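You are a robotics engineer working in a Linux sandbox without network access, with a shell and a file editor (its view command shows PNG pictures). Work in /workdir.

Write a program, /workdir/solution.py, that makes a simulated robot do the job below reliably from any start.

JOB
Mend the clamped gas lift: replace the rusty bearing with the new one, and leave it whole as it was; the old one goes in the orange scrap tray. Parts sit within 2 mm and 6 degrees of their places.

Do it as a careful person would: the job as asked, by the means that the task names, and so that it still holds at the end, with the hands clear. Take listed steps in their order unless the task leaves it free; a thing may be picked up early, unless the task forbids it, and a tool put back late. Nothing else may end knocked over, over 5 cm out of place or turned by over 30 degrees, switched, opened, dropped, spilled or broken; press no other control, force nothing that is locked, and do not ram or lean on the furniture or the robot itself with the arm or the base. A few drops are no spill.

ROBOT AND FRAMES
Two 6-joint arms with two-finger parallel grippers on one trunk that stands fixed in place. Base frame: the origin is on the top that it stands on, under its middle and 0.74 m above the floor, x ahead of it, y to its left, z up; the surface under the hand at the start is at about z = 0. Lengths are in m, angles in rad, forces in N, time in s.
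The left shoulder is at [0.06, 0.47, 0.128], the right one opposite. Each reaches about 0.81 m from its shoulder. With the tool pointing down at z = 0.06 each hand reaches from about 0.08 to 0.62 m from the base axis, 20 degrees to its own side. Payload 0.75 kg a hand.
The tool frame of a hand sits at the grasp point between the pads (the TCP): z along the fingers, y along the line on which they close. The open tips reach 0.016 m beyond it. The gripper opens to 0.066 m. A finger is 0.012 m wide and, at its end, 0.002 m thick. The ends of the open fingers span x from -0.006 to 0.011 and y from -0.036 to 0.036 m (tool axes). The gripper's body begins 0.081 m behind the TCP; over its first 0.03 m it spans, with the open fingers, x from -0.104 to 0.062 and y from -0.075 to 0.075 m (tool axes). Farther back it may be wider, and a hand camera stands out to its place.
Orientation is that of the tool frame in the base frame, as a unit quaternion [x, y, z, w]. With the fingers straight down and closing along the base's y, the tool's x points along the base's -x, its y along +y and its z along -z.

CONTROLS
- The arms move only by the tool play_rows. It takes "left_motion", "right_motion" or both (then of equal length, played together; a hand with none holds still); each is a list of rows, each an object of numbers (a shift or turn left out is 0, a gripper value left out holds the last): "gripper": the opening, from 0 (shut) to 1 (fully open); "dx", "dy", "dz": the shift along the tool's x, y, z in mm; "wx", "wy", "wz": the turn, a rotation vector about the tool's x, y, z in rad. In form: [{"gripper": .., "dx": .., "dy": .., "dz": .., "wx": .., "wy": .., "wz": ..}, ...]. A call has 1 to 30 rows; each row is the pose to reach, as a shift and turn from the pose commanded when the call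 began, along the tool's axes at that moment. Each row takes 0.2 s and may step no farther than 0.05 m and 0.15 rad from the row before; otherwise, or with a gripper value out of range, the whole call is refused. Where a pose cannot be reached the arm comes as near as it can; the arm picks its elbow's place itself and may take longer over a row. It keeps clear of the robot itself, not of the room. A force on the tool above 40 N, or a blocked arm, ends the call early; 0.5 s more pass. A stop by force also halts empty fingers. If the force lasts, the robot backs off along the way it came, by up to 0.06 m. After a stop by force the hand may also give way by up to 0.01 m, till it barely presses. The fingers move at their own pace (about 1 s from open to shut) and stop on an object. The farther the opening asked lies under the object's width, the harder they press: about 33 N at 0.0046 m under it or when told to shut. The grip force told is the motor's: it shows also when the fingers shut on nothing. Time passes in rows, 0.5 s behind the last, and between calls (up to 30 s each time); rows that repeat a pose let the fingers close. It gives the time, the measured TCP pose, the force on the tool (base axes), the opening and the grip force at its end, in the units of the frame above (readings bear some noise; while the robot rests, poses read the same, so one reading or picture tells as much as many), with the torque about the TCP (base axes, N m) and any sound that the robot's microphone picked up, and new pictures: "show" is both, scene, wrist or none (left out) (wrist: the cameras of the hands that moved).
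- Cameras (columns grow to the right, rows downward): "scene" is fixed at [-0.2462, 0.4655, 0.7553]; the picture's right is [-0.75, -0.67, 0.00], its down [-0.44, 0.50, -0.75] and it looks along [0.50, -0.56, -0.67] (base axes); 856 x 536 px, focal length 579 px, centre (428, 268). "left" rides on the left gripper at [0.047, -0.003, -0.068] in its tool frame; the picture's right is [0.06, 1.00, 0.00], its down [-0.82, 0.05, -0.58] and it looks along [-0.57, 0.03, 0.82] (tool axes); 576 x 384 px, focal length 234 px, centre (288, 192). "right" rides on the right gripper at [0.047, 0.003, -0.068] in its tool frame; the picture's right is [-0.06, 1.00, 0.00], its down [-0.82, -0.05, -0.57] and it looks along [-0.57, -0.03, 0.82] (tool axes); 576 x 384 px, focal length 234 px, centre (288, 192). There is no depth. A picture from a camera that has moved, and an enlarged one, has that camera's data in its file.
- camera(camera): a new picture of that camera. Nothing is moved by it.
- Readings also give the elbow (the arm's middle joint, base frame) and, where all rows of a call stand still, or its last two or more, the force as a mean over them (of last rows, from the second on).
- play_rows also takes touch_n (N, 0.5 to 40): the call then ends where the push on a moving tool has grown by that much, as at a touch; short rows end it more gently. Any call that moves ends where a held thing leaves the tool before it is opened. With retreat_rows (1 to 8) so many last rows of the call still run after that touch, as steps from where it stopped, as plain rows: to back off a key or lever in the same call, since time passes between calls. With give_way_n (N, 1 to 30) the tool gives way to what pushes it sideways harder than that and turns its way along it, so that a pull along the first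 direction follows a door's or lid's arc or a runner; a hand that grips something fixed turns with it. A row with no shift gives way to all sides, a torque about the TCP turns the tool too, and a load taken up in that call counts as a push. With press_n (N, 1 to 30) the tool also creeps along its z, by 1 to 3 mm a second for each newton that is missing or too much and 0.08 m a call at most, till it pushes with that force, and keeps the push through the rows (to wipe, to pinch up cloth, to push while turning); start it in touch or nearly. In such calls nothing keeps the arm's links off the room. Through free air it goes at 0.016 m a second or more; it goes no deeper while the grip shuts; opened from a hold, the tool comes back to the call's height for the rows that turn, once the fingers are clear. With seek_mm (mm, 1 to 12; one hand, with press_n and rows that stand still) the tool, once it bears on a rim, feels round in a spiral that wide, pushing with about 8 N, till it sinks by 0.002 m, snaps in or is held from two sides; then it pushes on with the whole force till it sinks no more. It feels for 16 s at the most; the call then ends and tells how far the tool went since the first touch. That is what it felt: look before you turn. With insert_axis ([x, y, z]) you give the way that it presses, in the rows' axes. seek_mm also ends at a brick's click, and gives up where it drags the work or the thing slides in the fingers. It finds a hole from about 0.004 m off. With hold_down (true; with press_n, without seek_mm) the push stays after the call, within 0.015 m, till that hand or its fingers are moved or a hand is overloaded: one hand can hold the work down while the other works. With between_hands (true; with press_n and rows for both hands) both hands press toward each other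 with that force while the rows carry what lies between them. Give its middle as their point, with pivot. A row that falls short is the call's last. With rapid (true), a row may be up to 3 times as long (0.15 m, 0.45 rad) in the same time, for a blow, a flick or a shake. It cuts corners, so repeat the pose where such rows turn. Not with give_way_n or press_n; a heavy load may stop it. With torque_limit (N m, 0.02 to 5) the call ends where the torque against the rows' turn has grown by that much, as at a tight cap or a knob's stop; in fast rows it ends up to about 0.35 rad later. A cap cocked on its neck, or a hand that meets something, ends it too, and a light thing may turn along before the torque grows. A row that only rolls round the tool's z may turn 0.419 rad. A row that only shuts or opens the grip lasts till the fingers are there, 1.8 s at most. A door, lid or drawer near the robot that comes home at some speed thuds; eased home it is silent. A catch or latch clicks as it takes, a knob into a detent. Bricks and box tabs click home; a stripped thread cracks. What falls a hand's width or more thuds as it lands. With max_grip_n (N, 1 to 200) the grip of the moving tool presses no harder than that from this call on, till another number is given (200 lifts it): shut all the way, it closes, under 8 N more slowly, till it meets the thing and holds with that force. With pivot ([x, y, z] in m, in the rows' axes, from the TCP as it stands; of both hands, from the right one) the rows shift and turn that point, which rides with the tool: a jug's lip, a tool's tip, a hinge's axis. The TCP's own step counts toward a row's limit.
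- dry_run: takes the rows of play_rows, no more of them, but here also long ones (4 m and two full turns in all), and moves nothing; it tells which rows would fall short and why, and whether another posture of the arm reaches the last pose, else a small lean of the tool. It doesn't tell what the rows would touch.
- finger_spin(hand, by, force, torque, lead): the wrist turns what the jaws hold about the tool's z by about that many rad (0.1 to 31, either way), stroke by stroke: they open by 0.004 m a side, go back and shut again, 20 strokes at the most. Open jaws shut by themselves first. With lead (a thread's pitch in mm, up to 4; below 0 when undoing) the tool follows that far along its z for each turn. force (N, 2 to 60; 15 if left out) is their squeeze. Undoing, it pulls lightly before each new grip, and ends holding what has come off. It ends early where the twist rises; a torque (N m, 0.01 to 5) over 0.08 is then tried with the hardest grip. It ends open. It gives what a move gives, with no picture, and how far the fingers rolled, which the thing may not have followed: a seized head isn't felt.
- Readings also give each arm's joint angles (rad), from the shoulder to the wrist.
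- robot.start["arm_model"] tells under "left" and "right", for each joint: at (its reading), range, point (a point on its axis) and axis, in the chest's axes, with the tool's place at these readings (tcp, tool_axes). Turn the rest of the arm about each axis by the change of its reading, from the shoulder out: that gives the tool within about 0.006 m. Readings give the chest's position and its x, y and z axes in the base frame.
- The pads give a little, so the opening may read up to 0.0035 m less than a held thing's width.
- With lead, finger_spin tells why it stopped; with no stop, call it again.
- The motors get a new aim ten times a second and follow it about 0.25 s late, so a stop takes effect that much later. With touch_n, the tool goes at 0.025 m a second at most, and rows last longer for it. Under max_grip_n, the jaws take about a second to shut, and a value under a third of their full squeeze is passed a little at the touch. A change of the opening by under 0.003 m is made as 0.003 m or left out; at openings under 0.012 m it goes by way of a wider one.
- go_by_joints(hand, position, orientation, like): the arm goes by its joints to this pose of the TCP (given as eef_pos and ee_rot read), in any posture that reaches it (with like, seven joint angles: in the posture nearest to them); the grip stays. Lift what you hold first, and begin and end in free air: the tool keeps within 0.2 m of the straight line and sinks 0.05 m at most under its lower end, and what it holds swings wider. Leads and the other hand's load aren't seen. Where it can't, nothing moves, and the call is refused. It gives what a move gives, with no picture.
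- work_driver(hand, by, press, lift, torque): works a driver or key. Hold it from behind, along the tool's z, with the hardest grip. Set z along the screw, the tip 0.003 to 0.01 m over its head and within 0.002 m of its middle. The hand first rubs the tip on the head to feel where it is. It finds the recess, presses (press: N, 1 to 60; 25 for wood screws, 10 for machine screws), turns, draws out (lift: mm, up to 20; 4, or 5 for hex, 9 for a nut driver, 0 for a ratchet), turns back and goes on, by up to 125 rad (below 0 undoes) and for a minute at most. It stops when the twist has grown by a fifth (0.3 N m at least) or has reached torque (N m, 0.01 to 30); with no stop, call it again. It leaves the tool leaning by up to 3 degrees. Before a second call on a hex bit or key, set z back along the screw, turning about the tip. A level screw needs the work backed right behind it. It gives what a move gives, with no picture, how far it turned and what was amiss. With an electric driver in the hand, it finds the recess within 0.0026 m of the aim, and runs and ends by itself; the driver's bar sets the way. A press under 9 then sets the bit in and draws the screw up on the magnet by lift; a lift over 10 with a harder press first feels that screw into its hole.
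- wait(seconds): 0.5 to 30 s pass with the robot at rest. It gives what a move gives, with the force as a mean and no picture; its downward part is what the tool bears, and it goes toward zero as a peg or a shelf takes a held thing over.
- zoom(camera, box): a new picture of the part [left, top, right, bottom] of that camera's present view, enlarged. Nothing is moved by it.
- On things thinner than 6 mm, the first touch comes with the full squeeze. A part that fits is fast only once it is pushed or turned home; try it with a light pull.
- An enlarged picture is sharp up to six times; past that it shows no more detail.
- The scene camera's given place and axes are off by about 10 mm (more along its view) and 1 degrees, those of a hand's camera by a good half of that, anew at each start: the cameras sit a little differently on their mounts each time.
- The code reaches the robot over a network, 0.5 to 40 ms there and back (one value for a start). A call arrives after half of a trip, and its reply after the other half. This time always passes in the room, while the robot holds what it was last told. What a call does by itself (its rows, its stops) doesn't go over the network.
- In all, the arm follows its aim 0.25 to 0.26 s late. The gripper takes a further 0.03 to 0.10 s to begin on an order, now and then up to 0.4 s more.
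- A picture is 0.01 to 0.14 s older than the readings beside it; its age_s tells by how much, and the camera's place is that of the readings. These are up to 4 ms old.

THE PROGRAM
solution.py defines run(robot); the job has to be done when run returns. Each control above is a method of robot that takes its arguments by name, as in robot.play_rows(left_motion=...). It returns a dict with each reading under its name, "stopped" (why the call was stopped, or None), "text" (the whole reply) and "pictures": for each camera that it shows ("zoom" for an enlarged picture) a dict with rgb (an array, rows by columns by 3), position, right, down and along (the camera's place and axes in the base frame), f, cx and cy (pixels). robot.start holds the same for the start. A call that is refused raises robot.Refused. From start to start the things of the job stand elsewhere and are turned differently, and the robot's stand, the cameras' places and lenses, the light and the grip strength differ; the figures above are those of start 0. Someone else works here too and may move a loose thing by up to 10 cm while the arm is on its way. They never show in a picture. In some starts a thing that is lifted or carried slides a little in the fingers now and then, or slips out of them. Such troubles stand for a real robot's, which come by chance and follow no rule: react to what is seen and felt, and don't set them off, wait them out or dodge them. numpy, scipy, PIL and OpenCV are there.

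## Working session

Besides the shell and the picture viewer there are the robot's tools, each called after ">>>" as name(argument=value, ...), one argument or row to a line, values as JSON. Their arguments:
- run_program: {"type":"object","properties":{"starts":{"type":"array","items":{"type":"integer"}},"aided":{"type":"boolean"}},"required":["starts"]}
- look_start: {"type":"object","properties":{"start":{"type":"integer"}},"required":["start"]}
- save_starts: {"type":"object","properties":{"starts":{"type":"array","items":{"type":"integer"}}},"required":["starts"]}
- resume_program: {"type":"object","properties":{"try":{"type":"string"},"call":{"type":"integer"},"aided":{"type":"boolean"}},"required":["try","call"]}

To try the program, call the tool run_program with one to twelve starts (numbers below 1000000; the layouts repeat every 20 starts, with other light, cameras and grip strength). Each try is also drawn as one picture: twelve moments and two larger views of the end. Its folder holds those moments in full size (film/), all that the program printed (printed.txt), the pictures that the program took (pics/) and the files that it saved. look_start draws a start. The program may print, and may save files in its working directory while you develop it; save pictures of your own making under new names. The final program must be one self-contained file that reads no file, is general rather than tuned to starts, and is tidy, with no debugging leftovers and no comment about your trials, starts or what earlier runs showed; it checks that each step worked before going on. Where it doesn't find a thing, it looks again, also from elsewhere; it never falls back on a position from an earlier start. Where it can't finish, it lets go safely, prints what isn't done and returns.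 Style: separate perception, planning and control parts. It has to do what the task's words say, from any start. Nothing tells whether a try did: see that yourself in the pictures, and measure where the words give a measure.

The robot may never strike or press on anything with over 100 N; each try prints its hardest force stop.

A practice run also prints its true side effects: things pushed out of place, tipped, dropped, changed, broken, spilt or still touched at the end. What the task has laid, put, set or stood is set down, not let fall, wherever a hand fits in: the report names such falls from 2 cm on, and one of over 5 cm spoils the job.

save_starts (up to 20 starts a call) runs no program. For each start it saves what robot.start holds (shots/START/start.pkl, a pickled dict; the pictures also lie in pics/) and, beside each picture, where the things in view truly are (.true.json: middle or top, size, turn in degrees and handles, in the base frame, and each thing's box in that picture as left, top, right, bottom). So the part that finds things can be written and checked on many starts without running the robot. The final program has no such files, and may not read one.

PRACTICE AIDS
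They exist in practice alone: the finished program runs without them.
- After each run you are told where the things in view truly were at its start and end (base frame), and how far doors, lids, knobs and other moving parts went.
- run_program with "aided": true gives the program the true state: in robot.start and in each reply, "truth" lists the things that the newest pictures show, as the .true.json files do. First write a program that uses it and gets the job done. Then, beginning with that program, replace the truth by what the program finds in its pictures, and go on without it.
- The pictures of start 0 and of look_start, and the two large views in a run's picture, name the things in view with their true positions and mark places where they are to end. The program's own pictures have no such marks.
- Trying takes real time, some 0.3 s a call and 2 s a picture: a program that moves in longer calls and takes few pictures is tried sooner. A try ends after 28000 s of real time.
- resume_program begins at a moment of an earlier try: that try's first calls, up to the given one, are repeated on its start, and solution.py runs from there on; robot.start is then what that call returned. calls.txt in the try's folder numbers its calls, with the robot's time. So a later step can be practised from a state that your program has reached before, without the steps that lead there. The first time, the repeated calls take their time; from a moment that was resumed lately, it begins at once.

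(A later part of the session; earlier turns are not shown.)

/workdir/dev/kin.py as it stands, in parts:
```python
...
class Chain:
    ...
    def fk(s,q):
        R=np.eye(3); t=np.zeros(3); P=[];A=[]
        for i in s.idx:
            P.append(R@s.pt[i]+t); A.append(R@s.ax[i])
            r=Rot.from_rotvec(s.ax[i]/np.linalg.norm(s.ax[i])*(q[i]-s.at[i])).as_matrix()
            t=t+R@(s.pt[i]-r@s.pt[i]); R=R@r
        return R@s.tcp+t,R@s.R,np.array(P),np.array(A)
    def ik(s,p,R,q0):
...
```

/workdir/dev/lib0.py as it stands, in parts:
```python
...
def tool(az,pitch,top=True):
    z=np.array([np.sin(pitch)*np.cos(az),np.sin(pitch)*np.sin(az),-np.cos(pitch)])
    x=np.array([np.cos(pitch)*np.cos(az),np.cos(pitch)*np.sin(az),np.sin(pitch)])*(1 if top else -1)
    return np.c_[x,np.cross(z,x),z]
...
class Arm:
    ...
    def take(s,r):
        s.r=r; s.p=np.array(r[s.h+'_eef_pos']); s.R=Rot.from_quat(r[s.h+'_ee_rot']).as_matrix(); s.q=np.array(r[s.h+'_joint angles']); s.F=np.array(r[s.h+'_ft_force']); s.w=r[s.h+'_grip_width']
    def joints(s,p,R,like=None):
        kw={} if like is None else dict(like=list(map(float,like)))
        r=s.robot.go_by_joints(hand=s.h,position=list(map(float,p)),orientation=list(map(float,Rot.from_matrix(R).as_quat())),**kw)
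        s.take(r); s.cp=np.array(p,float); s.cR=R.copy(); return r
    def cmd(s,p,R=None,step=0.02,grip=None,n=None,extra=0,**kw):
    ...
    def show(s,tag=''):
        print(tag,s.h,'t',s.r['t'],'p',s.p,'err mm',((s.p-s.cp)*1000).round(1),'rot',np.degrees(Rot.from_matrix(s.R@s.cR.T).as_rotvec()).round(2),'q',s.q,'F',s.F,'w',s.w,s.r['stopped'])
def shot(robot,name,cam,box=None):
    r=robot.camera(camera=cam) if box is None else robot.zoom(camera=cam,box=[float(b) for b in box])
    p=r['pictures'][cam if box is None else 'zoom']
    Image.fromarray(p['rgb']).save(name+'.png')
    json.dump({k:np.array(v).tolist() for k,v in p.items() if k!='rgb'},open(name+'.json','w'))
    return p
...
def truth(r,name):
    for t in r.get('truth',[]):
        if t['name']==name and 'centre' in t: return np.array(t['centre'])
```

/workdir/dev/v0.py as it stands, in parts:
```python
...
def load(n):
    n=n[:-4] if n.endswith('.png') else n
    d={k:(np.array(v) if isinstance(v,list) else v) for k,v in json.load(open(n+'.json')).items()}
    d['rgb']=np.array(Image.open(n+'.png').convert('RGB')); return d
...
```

View /tmp/a.png

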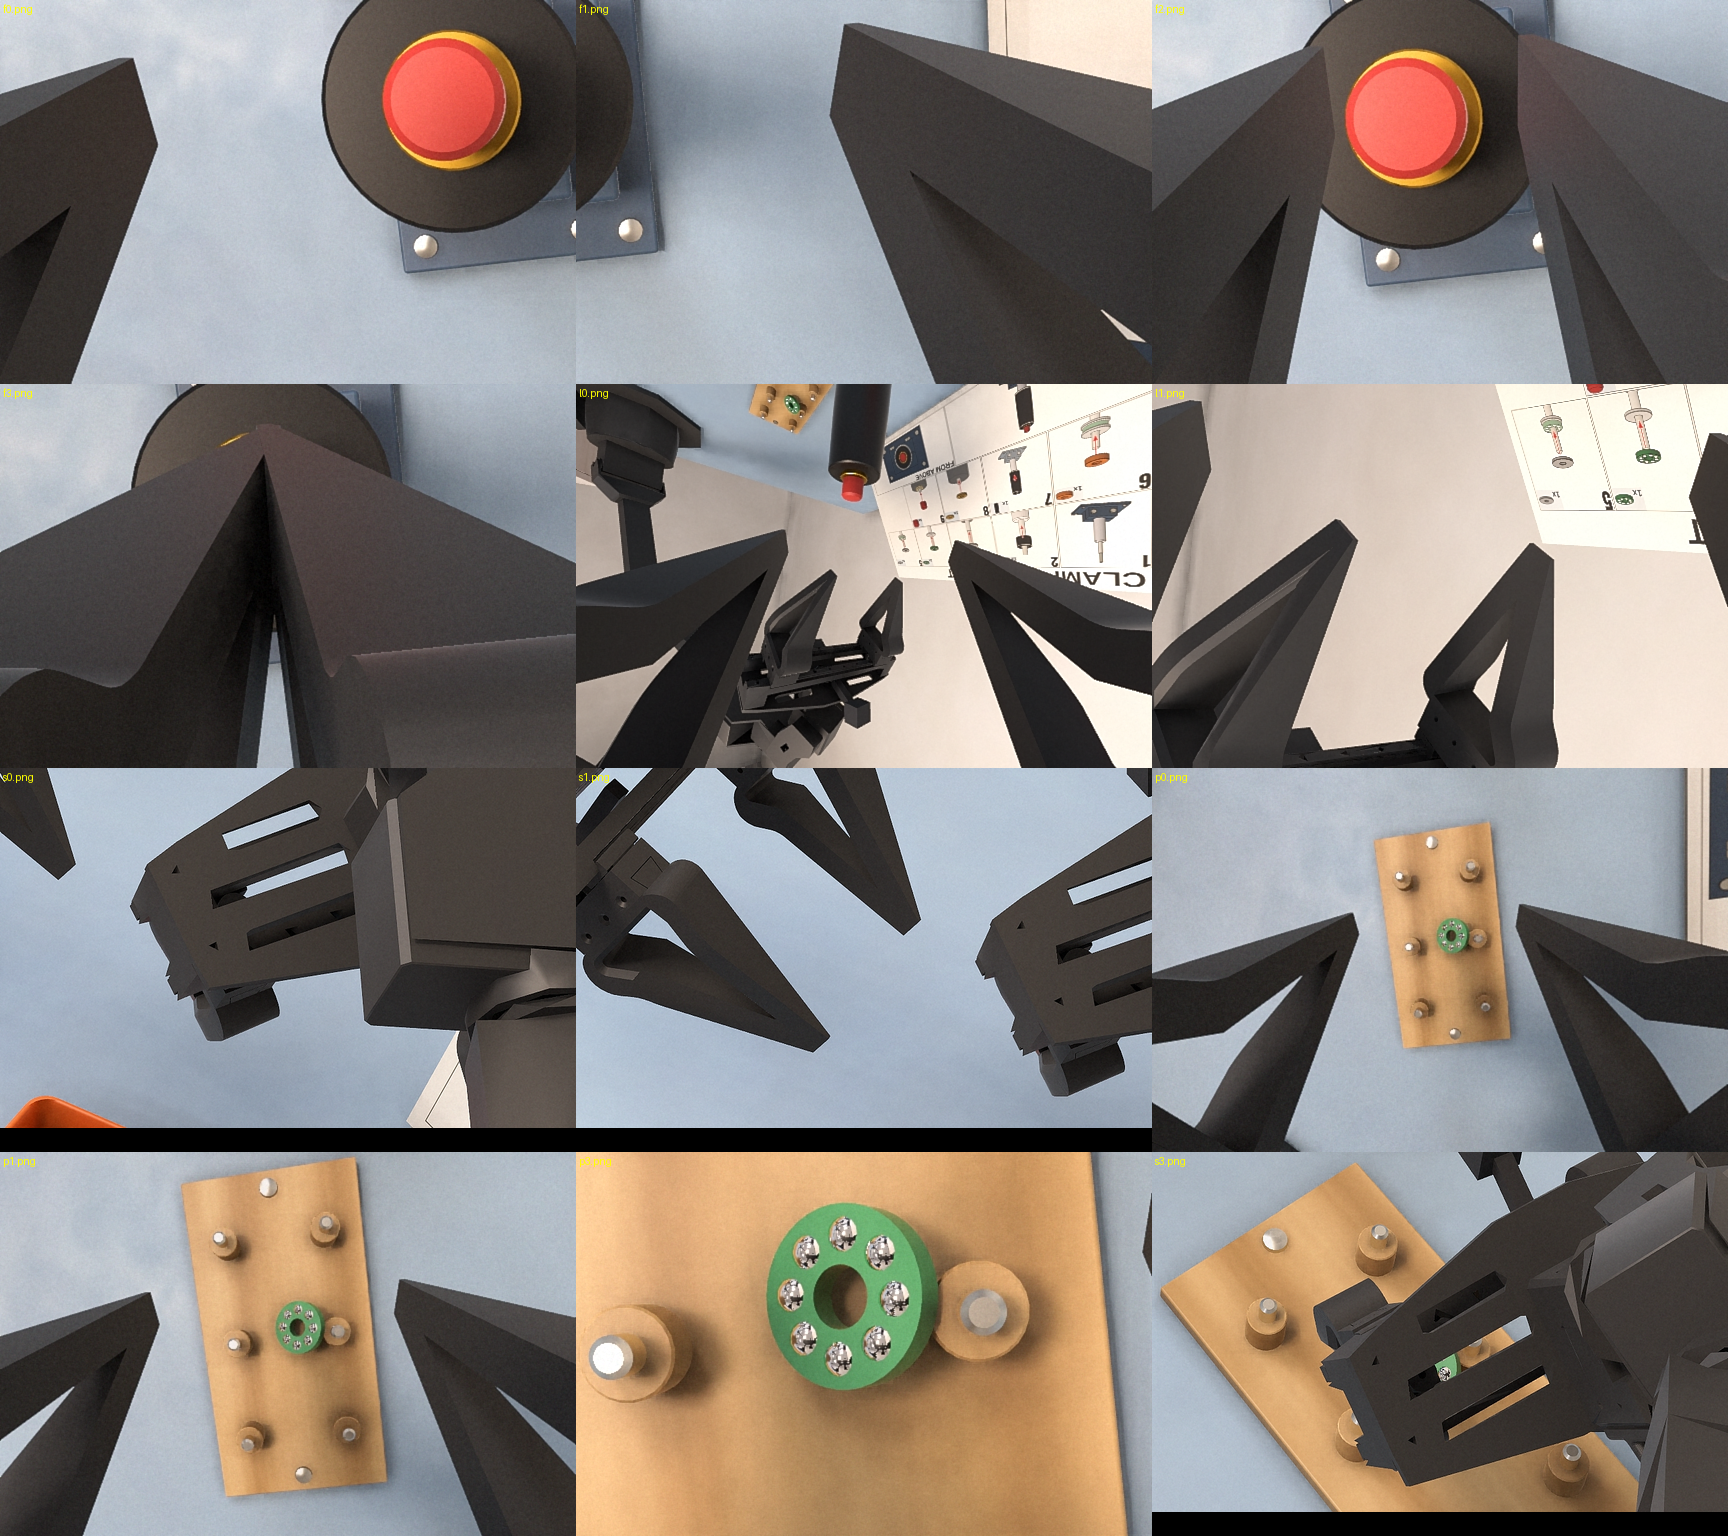

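View /tmp/b.png

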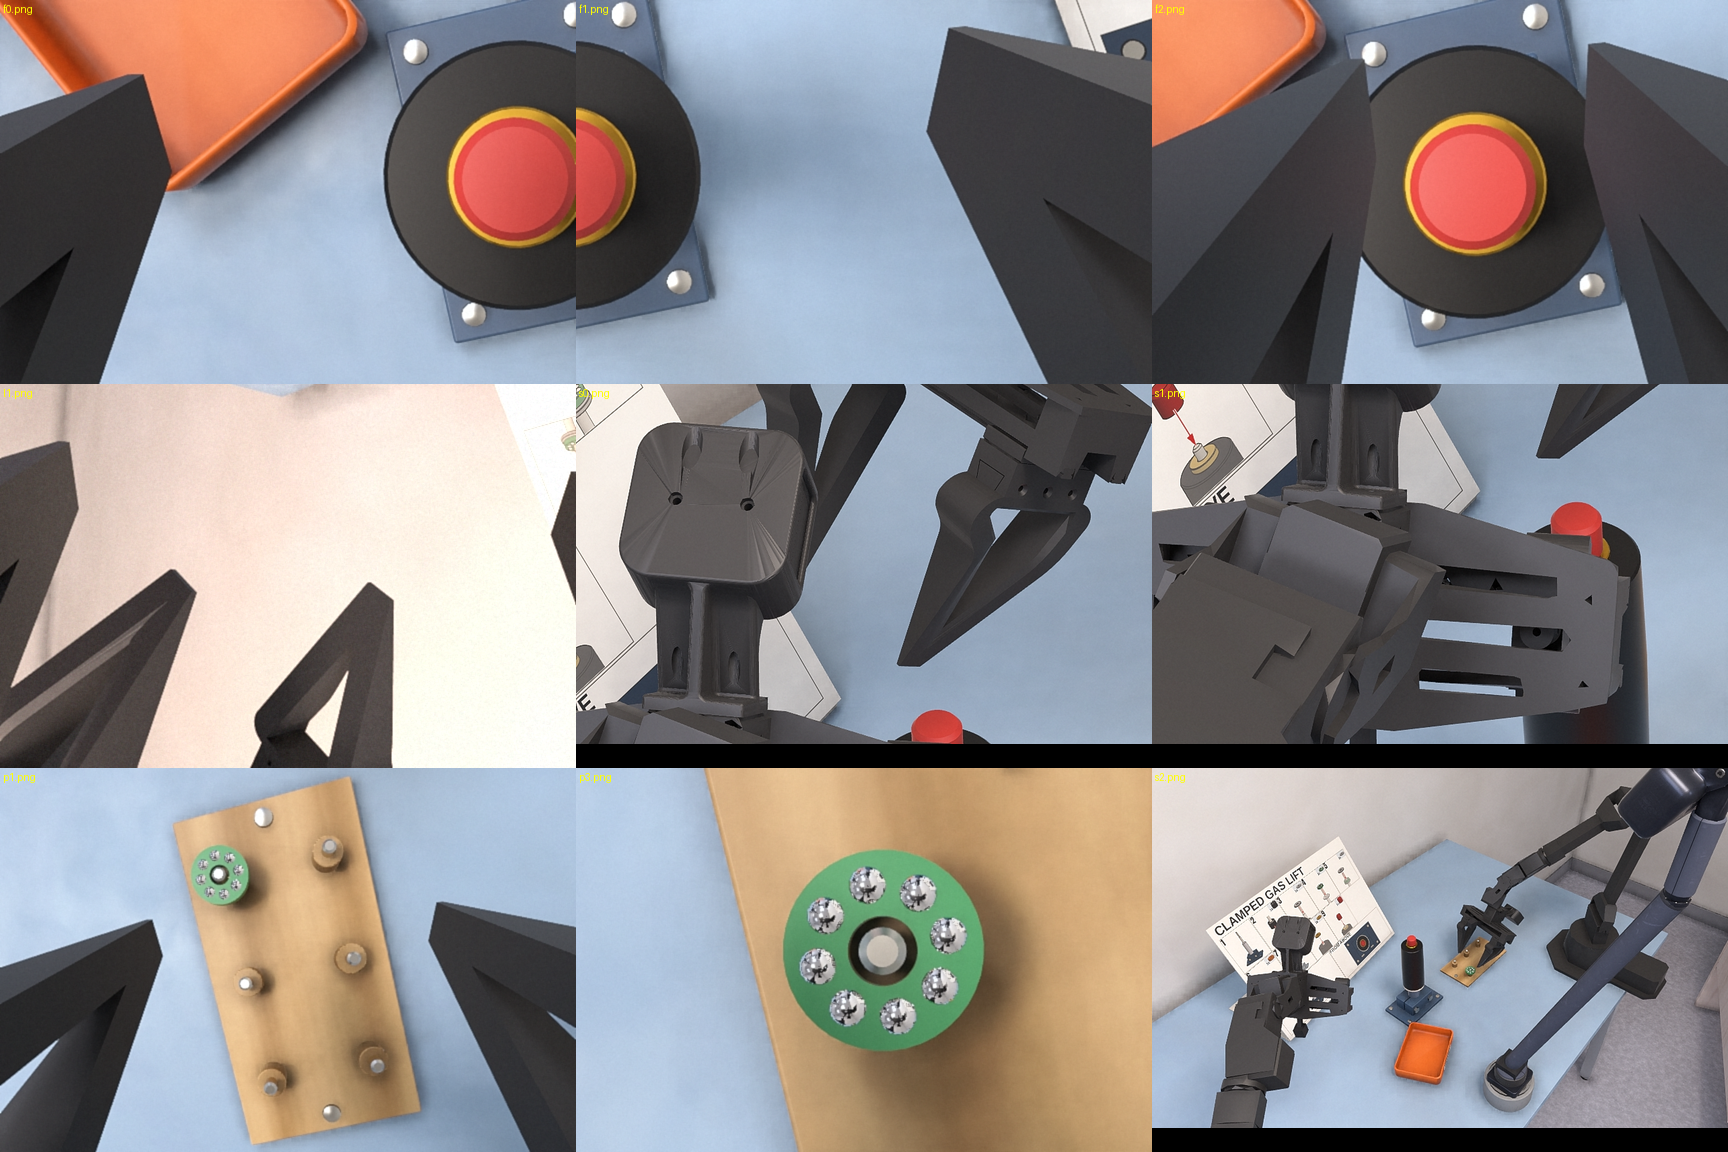

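```bash
cd /workdir; cat > dev/e3.py <<'EOF'
def run(robot):
    A=Arm(robot,'right')
    L=truth(robot.start,'retaining cap')
    az=np.arctan2(L[1]+.47,L[0]-.06)
    R=tool(az+np.radians(20),np.radians(30))
    log=[]
    def rec(tag):
        A.show(tag); log.append((tag,A.cp.copy(),A.cR.copy(),{k:v for k,v in A.r.items() if k!='pictures'}))
    A.joints(L+[0,0,.09],R,like=[az,.2,0,1.2,.2,1.1,2.6]); rec('j')
    A.cmd(L+[0,0,.06]); rec('d')
    for i in range(3): A.take(robot.wait(seconds=3)); rec('wait')
    for i in range(12): A.cmd(A.cp); rec('zero')
    for i in range(3): A.cmd(A.cp,extra=10); rec('zero10')
    rng=np.random.default_rng(0)
    def dither(p,amps,d,w=np.zeros(3)):
        rows=[]
        for k,a in enumerate(amps):
            s=a*(-1)**k
            e=A.cR.T@(p+s*d-A.cp)
            rows.append(dict(zip(('dx','dy','dz','wx','wy','wz'),map(float,np.r_[e*1000,A.cR.T@w*s]))))
        A.take(robot.play_rows(right_motion=rows)); A.cp=p.copy()
    rad=np.array([np.cos(az),np.sin(az),0]); tan=np.array([-np.sin(az),np.cos(az),0])
    for i in range(10):
        dither(L+[0,0,.06]+rng.uniform(-.003,.003,3),[1.5,1.35,1.2,1.05,.9,.75,.6,.45,.3,0],0.005*rad+0.003*tan+np.array([0,0,.003])); rec('dith')
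    for d in (rad,tan,np.array([0,0,1.])):
        for sg in (1,-1,-1,1):
            for i in range(6):
                A.cmd(A.cp+sg*0.002*d); rec(f'sweep')
    pickle.dump((log,robot.start['arm_model']),open('log.pkl','wb'))
EOF
cat dev/lib0.py dev/e3.py > solution.py
```

```text
(no output)
```

>>> run_program(
  starts=[2],
  aided=true,
)

```text
start 2: the program ran to its end; ended at 110 s after 102 calls; force stops 0; side effects: none; picture: runs/005_start2/film.png
truly, at the start (base frame, m): new bearing middle [0.205, -0.21, 0.022], turned -90.0 degrees; outer tube middle [0.25, -0.05, 0.133], turned -90.0 degrees; brass washer middle [0.25, -0.05, 0.196], turned -90.0 degrees; retaining cap middle [0.25, -0.05, 0.207], turned -90.0 degrees; orange scrap tray top [0.203, 0.181, 0.004], turned -62.0 degrees; orange scrap tray middle [0.203, 0.181, 0.014], turned -62.0 degrees
truly, at the end (base frame, m): new bearing middle [0.205, -0.21, 0.022], turned -90.0 degrees; outer tube middle [0.25, -0.05, 0.133], turned -90.0 degrees; brass washer middle [0.25, -0.05, 0.196], turned -90.0 degrees; retaining cap middle [0.25, -0.05, 0.207], turned -90.0 degrees; orange scrap tray top [0.203, 0.181, 0.004], turned -62.0 degrees; leaflet middle [0.477, -0.002, 0.133], turned -98.0 degrees; orange scrap tray middle [0.203, 0.181, 0.014], turned -62.0 degrees
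22] q [1.047 0.051 0.    1.464 0.232 1.171 2.658] F [2.  2.5 3.6] w 0.066 None
sweep right t 100.1 p [ 0.2541 -0.0491  0.2647] err mm [ 1.2 -0.2 -5.2] rot [-0.97  0.27 -0.29] q [1.047 0.051 0.    1.471 0.232 1.166 2.656] F [1.4 3.1 3.6] w 0.066 None
sweep right t 100.8 p [ 0.2544 -0.0488  0.2638] err mm [ 1.5  0.1 -4.1] rot [-0.88  0.21 -0.4 ] q [1.047 0.051 0.    1.475 0.232 1.161 2.656] F [0.9 2.1 3. ] w 0.066 None
sweep right t 101.5 p [ 0.2544 -0.049   0.2604] err mm [ 1.5 -0.1 -5.5] rot [-0.97  0.31 -0.45] q [1.047 0.051 0.    1.485 0.232 1.152 2.655] F [1.8 2.7 3.4] w 0.066 None
sweep right t 102.3 p [ 0.2546 -0.0489  0.2589] err mm [ 1.7 -0.  -5. ] rot [-0.88  0.21 -0.4 ] q [1.047 0.051 0.    1.491 0.232 1.145 2.653] F [1.3 2.  3.7] w 0.066 None
sweep right t 103.0 p [ 0.2545 -0.049   0.2562] err mm [ 1.6 -0.1 -5.7] rot [-1.13  0.28 -0.3 ] q [1.047 0.051 0.    1.499 0.232 1.14  2.651] F [1.7 3.  3.7] w 0.066 None
sweep right t 103.8 p [ 0.2547 -0.0488  0.2549] err mm [ 1.8  0.1 -5. ] rot [-0.97  0.27 -0.29] q [1.047 0.051 0.    1.504 0.234 1.133 2.649] F [1.4 2.6 3.2] w 0.066 None
sweep right t 104.5 p [ 0.2546 -0.0493  0.2515] err mm [ 1.7 -0.4 -6.4] rot [-1.07  0.22 -0.39] q [1.047 0.051 0.    1.513 0.234 1.126 2.648] F [2.2 4.2 3.3] w 0.066 None
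sweep right t 105.2 p [ 0.2545 -0.0488  0.2507] err mm [ 1.6  0.1 -5.2] rot [-0.97  0.27 -0.29] q [1.047 0.051 0.    1.517 0.236 1.121 2.646] F [1.2 3.2 3.3] w 0.066 None
sweep right t 106.0 p [ 0.2545 -0.0488  0.2506] err mm [ 1.6  0.1 -7.3] rot [-0.97  0.27 -0.29] q [1.047 0.051 0.    1.518 0.236 1.121 2.646] F [2.8 3.3 2.5] w 0.066 None
sweep right t 106.7 p [ 0.2537 -0.0498  0.2501] err mm [ 0.8 -0.9 -9.8] rot [-1.4   0.52 -0.23] q [1.047 0.051 0.    1.518 0.236 1.127 2.646] F [-0.7 -1.2 -1.1] w 0.066 None
sweep right t 107.4 p [ 0.2536 -0.0503  0.2506] err mm [  0.7  -1.4 -11.3] rot [-1.45  0.58 -0.13] q [1.047 0.051 0.    1.515 0.236 1.133 2.646] F [-3.8 -4.9 -4.1] w 0.066 None
sweep right t 108.2 p [ 0.2533 -0.0504  0.2519] err mm [  0.4  -1.5 -12. ] rot [-1.45  0.58 -0.13] q [1.047 0.051 0.    1.51  0.236 1.138 2.646] F [-2.  -4.  -4.9] w 0.066 None
sweep right t 108.9 p [ 0.253  -0.0503  0.2545] err mm [  0.1  -1.4 -11.4] rot [-1.47  0.56 -0.05] q [1.047 0.051 0.    1.503 0.236 1.147 2.646] F [-2.  -2.8 -3.8] w 0.066 None
sweep right t 109.6 p [ 0.2532 -0.0498  0.2577] err mm [  0.3  -0.9 -10.2] rot [-1.3   0.38 -0.02] q [1.047 0.051 0.    1.492 0.236 1.152 2.648] F [-1.8 -4.8 -4.1] w 0.066 None
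```

```bash
cd /workdir; cut -c1-190 runs/005_start2/printed.txt | head -31
```

```text
j right t 2.7 p [ 0.2504 -0.0533  0.2888] err mm [ 0.4 -3.3 -8.2] rot [-1.46  0.38 -0.02] q [1.051 0.045 0.    1.395 0.222 1.253 2.677] F [-3.4 -6.6 -4.2] w 0.066 None
d right t 3.6 p [ 0.2523 -0.0505  0.2605] err mm [ 2.3 -0.5 -6.5] rot [-1.21  0.36 -0.28] q [1.051 0.045 0.    1.491 0.229 1.154 2.658] F [2.2 3.6 3.1] w 0.066 None
wait right t 7.2 p [ 0.2522 -0.0505  0.2591] err mm [ 2.2 -0.5 -7.9] rot [-1.21  0.36 -0.28] q [1.051 0.045 0.    1.496 0.23  1.15  2.658] F [2.1 3.7 2.7] w 0.066 None
wait right t 10.7 p [ 0.252  -0.0506  0.2588] err mm [ 2.  -0.6 -8.2] rot [-1.22  0.38 -0.35] q [1.051 0.045 0.    1.497 0.23  1.15  2.658] F [1.  1.9 1.9] w 0.066 None
wait right t 14.2 p [ 0.2516 -0.0504  0.2585] err mm [ 1.6 -0.4 -8.5] rot [-1.28  0.44 -0.26] q [1.052 0.044 0.    1.497 0.23  1.15  2.658] F [1.5 2.8 2.2] w 0.066 None
zero right t 15.0 p [ 0.2516 -0.0504  0.2585] err mm [ 1.6 -0.4 -8.5] rot [-1.28  0.44 -0.26] q [1.052 0.044 0.    1.497 0.23  1.15  2.658] F [2.1 0.9 0.4] w 0.066 None
zero right t 15.7 p [ 0.2516 -0.0504  0.2584] err mm [ 1.6 -0.4 -8.6] rot [-1.28  0.44 -0.26] q [1.052 0.044 0.    1.497 0.23  1.15  2.658] F [1.3 1.2 0.5] w 0.066 None
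zero right t 16.5 p [ 0.2515 -0.0504  0.2584] err mm [ 1.5 -0.4 -8.6] rot [-1.28  0.44 -0.26] q [1.052 0.044 0.    1.497 0.23  1.15  2.658] F [1.5 2.6 0.5] w 0.066 None
zero right t 17.2 p [ 0.2515 -0.0504  0.2584] err mm [ 1.5 -0.4 -8.6] rot [-1.28  0.44 -0.26] q [1.052 0.044 0.    1.497 0.23  1.15  2.658] F [0.4 2.1 1.4] w 0.066 None
zero right t 17.9 p [ 0.2515 -0.0504  0.2583] err mm [ 1.5 -0.4 -8.7] rot [-1.28  0.44 -0.26] q [1.052 0.044 0.    1.499 0.23  1.15  2.658] F [0.9 1.1 0.8] w 0.066 None
zero right t 18.7 p [ 0.2515 -0.0504  0.2583] err mm [ 1.5 -0.4 -8.7] rot [-1.28  0.44 -0.26] q [1.052 0.044 0.    1.499 0.23  1.15  2.658] F [1.  1.1 1. ] w 0.066 None
zero right t 19.4 p [ 0.2514 -0.0504  0.2583] err mm [ 1.4 -0.4 -8.7] rot [-1.28  0.44 -0.26] q [1.052 0.044 0.    1.499 0.23  1.15  2.658] F [1.3 1.4 0.5] w 0.066 None
zero right t 20.1 p [ 0.2514 -0.0504  0.2583] err mm [ 1.4 -0.4 -8.7] rot [-1.28  0.44 -0.26] q [1.052 0.044 0.    1.499 0.23  1.15  2.658] F [1.6 1.5 0.3] w 0.066 None
zero right t 20.9 p [ 0.2514 -0.0505  0.2582] err mm [ 1.4 -0.5 -8.8] rot [-1.28  0.44 -0.26] q [1.052 0.044 0.    1.499 0.23  1.15  2.658] F [0.4 1.7 0.1] w 0.066 None
zero right t 21.6 p [ 0.2514 -0.0505  0.2582] err mm [ 1.4 -0.5 -8.8] rot [-1.28  0.44 -0.26] q [1.052 0.044 0.    1.499 0.23  1.15  2.658] F [1.5 1.6 0.6] w 0.066 None
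zero right t 22.3 p [ 0.2513 -0.0505  0.2582] err mm [ 1.3 -0.5 -8.8] rot [-1.28  0.44 -0.26] q [1.052 0.044 0.    1.499 0.23  1.15  2.658] F [ 0.8  1.2 -0.1] w 0.066 None
zero right t 23.1 p [ 0.2513 -0.0505  0.2582] err mm [ 1.3 -0.5 -8.8] rot [-1.28  0.44 -0.26] q [1.052 0.044 0.    1.499 0.23  1.15  2.658] F [0.9 1.5 1. ] w 0.066 None
zero10 right t 25.8 p [ 0.2513 -0.0505  0.2582] err mm [ 1.3 -0.5 -8.8] rot [-1.28  0.44 -0.26] q [1.052 0.044 0.    1.499 0.23  1.15  2.658] F [0.2 0.8 0.2] w 0.066 None
zero10 right t 28.6 p [ 0.2512 -0.0504  0.2581] err mm [ 1.2 -0.4 -8.9] rot [-1.28  0.44 -0.26] q [1.052 0.044 0.    1.499 0.232 1.148 2.658] F [1.4 1.2 2. ] w 0.066 None
zero10 right t 31.3 p [ 0.2511 -0.0504  0.2581] err mm [ 1.1 -0.4 -8.9] rot [-1.28  0.44 -0.26] q [1.052 0.044 0.    1.499 0.232 1.148 2.658] F [ 0.1 -0.1  0.2] w 0.066 None
dith right t 33.8 p [ 0.2521 -0.051   0.2522] err mm [  1.3   0.4 -12. ] rot [-1.55  0.69 -0.19] q [1.049 0.047 0.    1.513 0.236 1.14  2.649] F [2.7 4.  1.1] w 0.066 None
dith right t 36.4 p [ 0.2474 -0.0478  0.2582] err mm [  0.3   0.3 -11.3] rot [-1.55  0.64 -0.03] q [1.065 0.049 0.    1.492 0.227 1.155 2.669] F [ 0.  -0.3 -1.1] w 0.066 None
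dith right t 38.9 p [ 0.2519 -0.0487  0.2568] err mm [  1.3  -0.1 -10.5] rot [-1.3   0.58 -0.13] q [1.052 0.052 0.    1.494 0.232 1.15  2.656] F [-1.2 -0.7 -1.3] w 0.066 None
dith right t 41.4 p [ 0.2531 -0.0483  0.2526] err mm [  0.5  -0.2 -11.4] rot [-1.45  0.58 -0.13] q [1.051 0.056 0.    1.501 0.234 1.141 2.649] F [-1.2 -1.2 -3.5] w 0.066 None
dith right t 44.0 p [ 0.253  -0.0519  0.2566] err mm [  0.9   0.9 -11.8] rot [-1.55  0.64 -0.03] q [1.045 0.047 0.    1.499 0.236 1.154 2.648] F [2.7 3.8 1.4] w 0.066 None
dith right t 46.5 p [ 0.2485 -0.0475  0.2573] err mm [ 0.4  0.3 -9.9] rot [-1.3   0.53  0.02] q [1.061 0.051 0.    1.494 0.229 1.15  2.663] F [ 0.8 -0.7 -0.7] w 0.066 None
dith right t 49.0 p [ 0.2497 -0.0499  0.2519] err mm [  0.9   0.6 -12.3] rot [-1.71  0.65 -0.03] q [1.056 0.049 0.    1.513 0.232 1.14  2.656] F [ 1.8  1.  -1.8] w 0.066 None
dith right t 51.6 p [ 0.2479 -0.0485  0.2569] err mm [  0.2   0.5 -11. ] rot [-1.39  0.64 -0.03] q [1.061 0.047 0.    1.497 0.229 1.15  2.665] F [ 1.1  0.9 -0.3] w 0.066 None
dith right t 54.1 p [ 0.2519 -0.0504  0.259 ] err mm [  1.2   0.3 -11. ] rot [-1.56  0.49 -0.08] q [1.051 0.049 0.    1.489 0.232 1.161 2.656] F [-0.6 -1.  -1.5] w 0.066 None
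dith right t 56.6 p [ 0.2535 -0.0489  0.2565] err mm [  0.6  -0.  -11.4] rot [-1.55  0.64 -0.03] q [1.049 0.056 0.    1.489 0.234 1.154 2.651] F [ 0.8 -0.2 -2.8] w 0.066 None
sweep right t 57.4 p [ 0.2538 -0.0486  0.2574] err mm [  0.1  -1.5 -10.5] rot [-1.38  0.46  0.  ] q [1.049 0.056 0.    1.485 0.234 1.154 2.651] F [-2.4 -4.7 -4.2] w 0.066 None
```

```bash
cd /workdir/dev; python3 -c "import matplotlib; print(matplotlib.__version__)"; cat > a2.py <<'EOF'
from kin import *
np.set_printoptions(precision=1,suppress=True,linewidth=200,formatter={'float':lambda x:'%6.1f'%x})
log,am=pickle.load(open('/workdir/runs/005_start2/log.pkl','rb'))
c=Chain(am['right'],np.array([0,0,.128]))
q0=None
for k,(tag,cp,cR,r) in enumerate(log):
    qr=np.array(r['right_joint angles'])
    qc,_=c.ik(cp,cR,qr)
    q,_=c.ik(np.array(r['right_eef_pos']),Rot.from_quat(r['right_ee_rot']).as_matrix(),qr)
    p,R,P,A=c.fk(q); J=np.vstack([np.cross(A,p-P).T,A.T])
    tau=J.T@np.r_[r['right_ft_force'],r['right_torque']]
    if q0 is None: q0=qc
    if k<3 or (k>17 and k<80): print('%6s'%tag,(qc-q0)[c.idx]*1000,'e',(qc-qr)[c.idx]*1000,'tau',tau*10)
EOF
python3 a2.py
```

```text
     j [   0.0    0.0    0.0    0.0    0.0    0.0] e [   2.5   -3.1  -15.8    5.6   -6.4    1.7] tau [   1.9    8.7   27.7   -2.9   18.4   -0.4]
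     d [  -0.0  -10.2  113.1    9.3 -100.2  -25.5] e [   2.5  -13.2    1.3    7.9   -7.5   -4.8] tau [  -2.1   -7.2  -17.4    0.6   -8.7   -0.0]
  wait [  -0.0  -10.2  113.1    9.3 -100.2  -25.5] e [   2.5  -13.2   -3.7    6.9   -3.5   -4.8] tau [  -1.6   -5.4  -16.0    0.3   -8.5   -0.2]
zero10 [  -0.0  -10.2  113.1    9.3 -100.2  -25.5] e [   1.5  -12.2   -6.7    4.9   -1.5   -4.8] tau [  -3.7   -6.5  -10.2   -0.5   -4.5    0.1]
zero10 [  -0.0  -10.2  113.1    9.3 -100.2  -25.5] e [   1.5  -12.2   -6.7    4.9   -1.5   -4.8] tau [  -0.9   -0.6   -0.4   -0.4    0.1    0.2]
  dith [  -3.8  -13.2  126.1   12.2 -108.9  -32.1] e [   0.7  -18.3   -7.7    3.9   -2.3   -2.4] tau [  -3.8    1.6  -11.9   -0.2   -9.1    0.3]
  dith [   9.4   -9.0  103.4    3.9  -94.0  -13.3] e [  -2.1  -16.1   -9.4    4.5   -2.4   -3.7] tau [  -0.6    4.5    4.5   -0.6    1.2    0.0]
  dith [   0.3   -5.0  105.8    8.9  -98.2  -24.6] e [   1.8  -15.0   -9.0    4.6   -1.6   -1.9] tau [   3.7    3.0    5.6    0.8    2.0   -0.2]
  dith [  -3.6   -0.6  111.3   11.9 -106.8  -31.3] e [  -1.1  -14.7  -10.5    5.5   -1.2   -1.6] tau [   2.6   12.8   15.0   -0.7    4.7   -0.2]
  dith [  -8.8  -14.5  113.9   13.2  -94.6  -33.9] e [  -0.3  -19.6   -5.9    4.8   -2.0   -3.3] tau [  -3.7    0.5  -12.3   -0.2   -8.6   -0.1]
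  dith [   7.5   -6.9  108.3    5.5 -100.4  -17.1] e [  -0.0  -16.0   -6.5    4.1   -3.7   -1.4] tau [  -4.9    2.4    2.5   -2.1    0.2    0.1]
  dith [   2.2  -13.9  127.2    9.4 -110.7  -25.8] e [  -0.3  -21.0   -6.6    5.0   -4.1   -3.1] tau [  -5.6   10.2    3.6   -2.3   -2.1    0.0]
  dith [   6.7  -10.7  110.9    5.8  -99.0  -17.6] e [  -0.8  -15.8   -6.9    4.4   -2.4   -3.9] tau [  -2.9    3.5   -0.6   -0.5   -1.8    0.3]
  dith [  -2.6  -10.5  103.6    9.5  -90.0  -25.7] e [  -0.1  -17.6   -6.2    5.2   -4.3   -3.0] tau [   0.7    4.5    6.8   -0.7    2.5   -0.3]
  dith [  -5.3   -1.8   99.8   11.4  -94.1  -29.8] e [  -0.8  -15.9  -10.0    5.0   -1.5   -2.1] tau [  -4.2   12.5    9.7   -2.6    1.0    0.2]
 sweep [  -4.8    4.9   91.4   10.9  -92.6  -28.8] e [  -0.2   -9.1  -14.4    4.6   -0.0   -1.1] tau [   0.8   11.0   23.4   -2.3   11.4   -0.2]
 sweep [  -4.2   11.7   82.9   10.5  -91.1  -27.8] e [   0.3   -2.3  -17.9    4.1    0.5    1.8] tau [   4.2    7.2   25.1   -0.9   14.2   -0.2]
 sweep [  -3.7   18.6   74.3   10.1  -89.5  -26.8] e [   0.8   -2.5  -17.4    3.7    0.1    2.8] tau [   2.7    5.0   27.8   -1.9   17.5   -0.2]
 sweep [  -3.2   25.4   65.7    9.6  -87.9  -25.8] e [   1.3   -2.7  -18.1    3.3    1.7   -0.2] tau [   3.3    4.6   26.5   -0.7   16.7    0.2]
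 sweep [  -2.7   32.3   57.0    9.2  -86.2  -24.8] e [   1.8   -2.8  -15.8    2.8   -1.6    0.8] tau [   1.2    7.4   28.6   -2.2   17.0    0.0]
 sweep [  -2.2   39.1   48.2    8.8  -84.5  -23.8] e [   2.3   -2.9  -15.6    2.4    0.1   -0.2] tau [   3.6    4.5   22.1   -0.4   13.7    0.1]
 sweep [  -2.7   32.3   57.0    9.2  -86.2  -24.8] e [   1.8   -9.8   -6.8    2.8   -1.6   -1.2] tau [   1.0   -2.4   -0.8    1.2    0.2    0.3]
 sweep [  -3.2   25.4   65.7    9.6  -87.9  -25.8] e [   1.3  -16.7   -0.1    3.3   -3.3   -2.2] tau [  -3.4   -1.5  -17.1    0.9  -12.2    0.2]
 sweep [  -3.7   18.6   74.3   10.1  -89.5  -26.8] e [   0.8  -23.5    3.6    3.7   -4.9   -3.2] tau [  -7.0  -14.0  -32.8    0.7  -18.4   -0.3]
 sweep [  -4.2   11.7   82.9   10.5  -91.1  -27.8] e [   0.3  -28.3    3.1    4.1   -6.5   -4.2] tau [  -9.0   -2.5  -27.7   -0.5  -18.6   -0.1]
 sweep [  -4.8    4.9   91.4   10.9  -92.6  -28.8] e [  -0.2  -28.1   -0.4    4.6   -7.0   -5.1] tau [  -2.5   -1.1  -25.7    1.4  -17.4   -0.1]
 sweep [  -5.3   -1.8   99.8   11.4  -94.1  -29.8] e [  -0.8  -27.9    2.0    5.0   -6.5   -6.1] tau [  -4.7   -1.2  -29.4    0.8  -20.1   -0.3]
 sweep [  -5.8   -8.6  108.2   11.8  -95.5  -30.8] e [  -1.3  -29.7    3.4    5.4   -7.9   -7.1] tau [  -5.1   -1.8  -27.9    0.5  -18.9   -0.2]
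 sweep [  -6.3  -15.4  116.5   12.2  -96.9  -31.7] e [  -1.8  -29.4    3.7    5.8   -5.3   -8.1] tau [  -5.5   -2.6  -27.2    0.4  -17.9    0.1]
 sweep [  -6.9  -22.1  124.7   12.6  -98.2  -32.7] e [  -2.4  -29.2    2.9    6.2   -5.6   -7.0] tau [  -3.1   -1.2  -27.5    1.4  -18.3    0.0]
 sweep [  -7.4  -28.8  132.9   13.0  -99.5  -33.7] e [  -4.9  -28.9    2.1    6.7   -4.9   -8.0] tau [  -3.4   -2.4  -28.2    0.7  -18.6   -0.4]
 sweep [  -8.0  -35.5  141.0   13.5 -100.7  -34.6] e [  -5.5  -28.6    2.2    7.1   -4.1   -8.9] tau [  -6.8    0.5  -26.9   -0.4  -19.0   -0.1]
 sweep [  -8.5  -42.2  149.0   13.9 -101.9  -35.6] e [  -4.0  -28.3    1.3    7.5   -3.3   -5.9] tau [  -1.9   -7.8  -31.6    1.6  -18.5   -0.3]
 sweep [  -8.0  -35.5  141.0   13.5 -100.7  -34.6] e [  -3.5  -21.6   -6.8    7.1   -2.1   -4.9] tau [  -5.7    2.4  -16.2   -1.3  -11.9   -0.1]
 sweep [  -7.4  -28.8  132.9   13.0  -99.5  -33.7] e [  -2.9  -14.9  -14.9    6.7   -0.9   -4.0] tau [   2.7   12.3   19.5   -1.9    9.1   -0.6]
 sweep [  -6.9  -22.1  124.7   12.6  -98.2  -32.7] e [  -2.4   -8.2  -16.1    6.2    0.4   -3.0] tau [   3.5    8.9   20.1   -1.2    9.9   -0.4]
 sweep [  -6.3  -15.4  116.5   12.2  -96.9  -31.7] e [  -1.8   -4.4  -15.3    5.8    1.7   -2.1] tau [   6.2   10.1   29.2   -0.8   16.1    0.0]
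 sweep [  -5.8   -8.6  108.2   11.8  -95.5  -30.8] e [  -1.3   -4.7  -15.6    5.4    1.1   -1.1] tau [  -0.4    2.4   23.7   -2.9   14.9   -0.2]
 sweep [  -5.3   -1.8   99.8   11.4  -94.1  -29.8] e [  -0.8   -1.9  -20.0    5.0    2.5   -0.1] tau [   1.8    8.0   28.1   -2.6   15.9   -0.2]
 sweep [   0.1   -2.5  100.6    8.8  -95.5  -24.1] e [   2.6   -2.6  -16.2    2.4   -0.9   -0.5] tau [   3.2    4.0   25.5   -0.6   16.4    0.3]
 sweep [   5.5   -3.1  101.4    6.2  -96.9  -18.4] e [   3.0   -5.2  -15.4    1.8   -2.3    2.2] tau [   2.5    8.9   27.8   -1.2   16.2    0.1]
 sweep [  10.8   -3.7  102.1    3.6  -98.3  -12.8] e [   1.3   -5.8  -12.7    2.2   -3.6   -1.1] tau [   3.9   -0.9   16.2    0.5   12.6    0.2]
 sweep [  16.2   -4.2  102.8    1.0  -99.6   -7.0] e [   1.7   -6.3  -12.0    1.6   -5.0   -0.4] tau [   1.0    3.0   16.7   -0.3   11.7    0.4]
 sweep [  21.6   -4.7  103.4   -1.7 -101.0   -1.3] e [   2.1   -6.8  -11.4    2.9   -4.3    0.3] tau [  -0.9    2.0   15.6   -1.2   11.7    0.1]
 sweep [  27.0   -5.2  103.9   -4.3 -102.3    4.4] e [   0.5   -7.3  -10.8    1.3   -3.6   -0.9] tau [  -5.9   -1.9    1.8   -1.7    2.9    0.1]
 sweep [  21.6   -4.7  103.4   -1.7 -101.0   -1.3] e [  -4.9   -6.8  -11.4    3.9   -2.3   -6.7] tau [   8.1    5.7   17.1    1.6   10.5   -0.0]
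 sweep [  16.2   -4.2  102.8    1.0  -99.6   -7.0] e [  -3.3   -6.3  -12.0    6.6   -1.0   -5.4] tau [   0.4    0.3   15.5   -2.4   10.9   -0.7]
 sweep [  10.8   -3.7  102.1    3.6  -98.3  -12.8] e [  -3.7   -5.8  -10.7    8.2    0.4   -8.1] tau [   4.4    3.1   20.7   -1.4   13.0   -0.4]
 sweep [   5.5   -3.1  101.4    6.2  -96.9  -18.4] e [  -6.0   -5.2  -11.4    8.8   -0.3   -8.8] tau [   7.7    6.9   24.2   -0.0   13.8   -0.2]
 sweep [   0.1   -2.5  100.6    8.8  -95.5  -24.1] e [  -5.4   -4.6  -12.2    7.4   -0.9   -8.5] tau [   5.0    6.0   22.0   -0.8   12.7   -0.1]
 sweep [  -5.3   -1.8   99.8   11.4  -94.1  -29.8] e [  -5.8   -3.9  -13.0    9.0   -1.5   -7.1] tau [   7.7    8.3   24.0   -0.5   13.1   -0.6]
 sweep [ -10.6   -1.2   99.0   13.9  -92.7  -35.4] e [  -6.1   -3.2  -13.8    9.5   -1.0   -7.8] tau [   7.5    7.7   25.2   -0.3   14.3   -0.2]
 sweep [ -16.0   -0.4   98.1   16.5  -91.2  -41.1] e [  -4.5   -2.5  -13.7    8.1   -1.6   -8.4] tau [   6.2    2.4   18.9   -0.4   11.8   -0.3]
 sweep [ -21.3    0.3   97.1   19.0  -89.8  -46.7] e [  -4.8   -4.8  -14.6    7.6   -0.1   -9.0] tau [   4.2    6.8   24.6   -1.8   14.5   -0.3]
 sweep [ -26.7    1.1   96.2   21.5  -88.3  -52.3] e [  -6.2   -6.0  -13.6    8.2    1.4   -8.6] tau [   6.1    8.4   27.9   -1.4   15.8   -0.1]
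 sweep [ -32.0    1.9   95.1   24.1  -86.7  -57.9] e [  -3.5   -5.1  -14.7    7.7    0.9   -6.2] tau [   4.8    4.7   18.7   -0.9   10.8   -0.1]
 sweep [ -37.3    2.8   94.1   26.6  -85.2  -63.4] e [  -2.8   -4.3  -15.7    8.2    0.4   -5.7] tau [   6.5    8.4   23.8   -1.1   12.8   -0.5]
 sweep [ -32.0    1.9   95.1   24.1  -86.7  -57.9] e [   2.5   -5.1  -12.7    3.7   -1.1   -0.2] tau [  -0.8    4.6   20.9   -3.2   12.6   -0.4]
 sweep [ -26.7    1.1   96.2   21.5  -88.3  -52.3] e [   0.8   -6.0  -11.6    1.2   -2.6   -0.6] tau [   3.5    0.9   21.4    0.0   15.3    0.4]
 sweep [ -21.3    0.3   97.1   19.0  -89.8  -46.7] e [   1.2   -6.8  -10.6    2.6   -4.1   -2.0] tau [   2.2    6.9   19.7   -0.5   12.0    0.5]
 sweep [ -16.0   -0.4   98.1   16.5  -91.2  -41.1] e [   0.5   -9.5   -9.7    1.1   -5.6   -1.4] tau [   0.7    0.6    5.9    0.2    5.4    0.0]
 sweep [ -10.6   -1.2   99.0   13.9  -92.7  -35.4] e [   0.9  -10.2   -8.8    2.5   -5.0   -0.8] tau [  -1.6    0.1    3.5   -0.3    3.7   -0.1]
 sweep [  -5.3   -1.8   99.8   11.4  -94.1  -29.8] e [   3.2  -10.9   -8.0    2.0   -4.5   -0.1] tau [  -2.3   -2.6    2.2   -0.3    4.3   -0.0]
 sweep [  -5.3   -1.5   92.7   10.6  -87.5  -28.0] e [   1.2  -10.5  -13.1    2.3    0.1    1.6] tau [  -1.4   15.8   24.4   -2.3    9.8    0.5]
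 sweep [  -5.3   -1.1   85.5   10.0  -80.9  -26.3] e [   1.2  -10.1  -15.3    1.6   -0.3    1.4] tau [   0.7   12.2   25.7   -1.5   12.4    0.4]Traceback (most recent call last):
  File "<string>", line 1, in <module>
    import matplotlib; print(matplotlib.__version__)
    ^^^^^^^^^^^^^^^^^
ModuleNotFoundError: No module named 'matplotlib'
```

```bash
cd /workdir; sed -n '/^class Chain/,/^def tool/p' dev/kin.py | head -n -1 > dev/chain.py; cat > dev/e4.py <<'EOF'
def run(robot):
    L=truth(robot.start,'retaining cap'); L[2]=0
    log=[]; k=0
    for h,sy in (('right',-.47),('left',.47)):
        A=Arm(robot,h); C=Chain(robot.start['arm_model'][h],np.array(robot.start['chest position']))
        sg=1 if h=='right' else -1
        if h=='right':
            T=[(L+[0,0,.33],20,45),(L+[0,0,.28],20,30),(L+[0,-.07,.28],20,30),(L+[0,-.07,.20],20,30),(L+[0,-.12,.20],50,30),(L+[-.02,-.2,.2],20,30),(L+[-.02,-.2,.08],20,30),(L+[-.02,-.2,.08],60,30),(L+[-.02,-.2,.08],-30,30),(L+[-.04,-.26,.08],20,30),(L+[0,-.16,.08],20,30),(L+[-.08,-.16,.12],20,15),(L+[-.08,-.06,.28],20,30),(L+[0.05,-.3,.15],20,45)]
        else:
            T=[(L+[0,0,.28],20,30),(L+[0,.08,.28],20,30),(L+[0,.1,.17],20,30),(L+[-.08,.1,.17],20,50),(L+[-.05,.2,.1],20,30),(L+[0,.3,.1],20,30)]
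        for p,psi,pit in T:
            az=np.arctan2(p[1]-sy,p[0]-.06)
            R=tool(az+sg*np.radians(psi),np.radians(pit))
            q,e=C.ik(p,R,[sg*az,.2,0,1.2,.2*np.sign(psi),1.1,2.6*np.sign(psi)])
            if e>1e-3: print('skip',p); continue
            A.joints(p,R,like=q)
            u=np.array([1,1,0,-1,1,1,1])*np.array([.012,.03,0,.028,.014,.014,.014])
            rec=[]
            for s in (1,-1,1,0):
                pc,Rc,_,_=C.fk(q+s*u); A.cmd(pc,Rc,n=4)
                rec.append((q+s*u,{k:v for k,v in A.r.items() if k!='pictures'}))
            if h=='right': shot(robot,f'v{k:02d}',h)
            log.append((h,k,q,rec)); k+=1
        A.joints([.3,sy,.33],A.R)
    pickle.dump((log,robot.start['arm_model'],L),open('log.pkl','wb'))
EOF
cat dev/lib0.py dev/chain.py dev/e4.py > solution.py
```

```text
(no output)
```

>>> run_program(
  starts=[2,3,4],
  aided=true,
)

```text
start 2: the program ran to its end; ended at 146 s after 116 calls; force stops 0; side effects: none; picture: runs/006_start2/film.png
truly, at the start (base frame, m): new bearing middle [0.205, -0.21, 0.022], turned -90.0 degrees; outer tube middle [0.25, -0.05, 0.133], turned -90.0 degrees; brass washer middle [0.25, -0.05, 0.196], turned -90.0 degrees; retaining cap middle [0.25, -0.05, 0.207], turned -90.0 degrees; orange scrap tray top [0.203, 0.181, 0.004], turned -62.0 degrees; orange scrap tray middle [0.203, 0.181, 0.014], turned -62.0 degrees
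truly, at the end (base frame, m): new bearing middle [0.205, -0.21, 0.022], turned -90.0 degrees; outer tube middle [0.25, -0.05, 0.133], turned -90.0 degrees; brass washer middle [0.25, -0.05, 0.196], turned -90.0 degrees; retaining cap middle [0.25, -0.05, 0.207], turned -90.0 degrees; orange scrap tray top [0.203, 0.181, 0.004], turned -62.0 degrees; orange scrap tray middle [0.203, 0.181, 0.014], turned -62.0 degrees

start 3: the program ran to its end; ended at 144 s after 116 calls; force stops 0; side effects: none; picture: runs/006_start3/film.png
truly, at the start (base frame, m): new bearing middle [0.287, -0.206, 0.015], turned -99.0 degrees; outer tube middle [0.3, 0.0, 0.133], turned -90.0 degrees; brass washer middle [0.3, 0.0, 0.196], turned -90.0 degrees; retaining cap middle [0.3, 0.0, 0.207], turned -90.0 degrees; orange scrap tray top [0.316, 0.17, 0.004], turned -65.0 degrees; orange scrap tray middle [0.316, 0.17, 0.014], turned -65.0 degrees
truly, at the end (base frame, m): new bearing middle [0.287, -0.206, 0.015], turned -99.0 degrees; outer tube middle [0.3, 0.0, 0.133], turned -90.0 degrees; brass washer middle [0.3, 0.0, 0.196], turned -90.0 degrees; retaining cap middle [0.3, 0.0, 0.207], turned -90.0 degrees; orange scrap tray top [0.316, 0.17, 0.004], turned -65.0 degrees; orange scrap tray middle [0.316, 0.17, 0.014], turned -65.0 degrees

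start 4: the program ran to its end; ended at 142 s after 116 calls; force stops 0; side effects: none; picture: runs/006_start4/film.png
truly, at the start (base frame, m): new bearing middle [0.255, -0.21, 0.022], turned -90.0 degrees; outer tube middle [0.3, -0.05, 0.133], turned -90.0 degrees; brass washer middle [0.3, -0.05, 0.196], turned -90.0 degrees; retaining cap middle [0.3, -0.05, 0.207], turned -90.0 degrees; orange scrap tray top [0.184, 0.046, 0.004], turned -64.0 degrees
truly, at the end (base frame, m): new bearing middle [0.255, -0.21, 0.022], turned -90.0 degrees; outer tube middle [0.3, -0.05, 0.133], turned -90.0 degrees; brass washer middle [0.3, -0.05, 0.196], turned -90.0 degrees; retaining cap middle [0.3, -0.05, 0.207], turned -90.0 degrees; orange scrap tray top [0.184, 0.046, 0.004], turned -64.0 degrees
```

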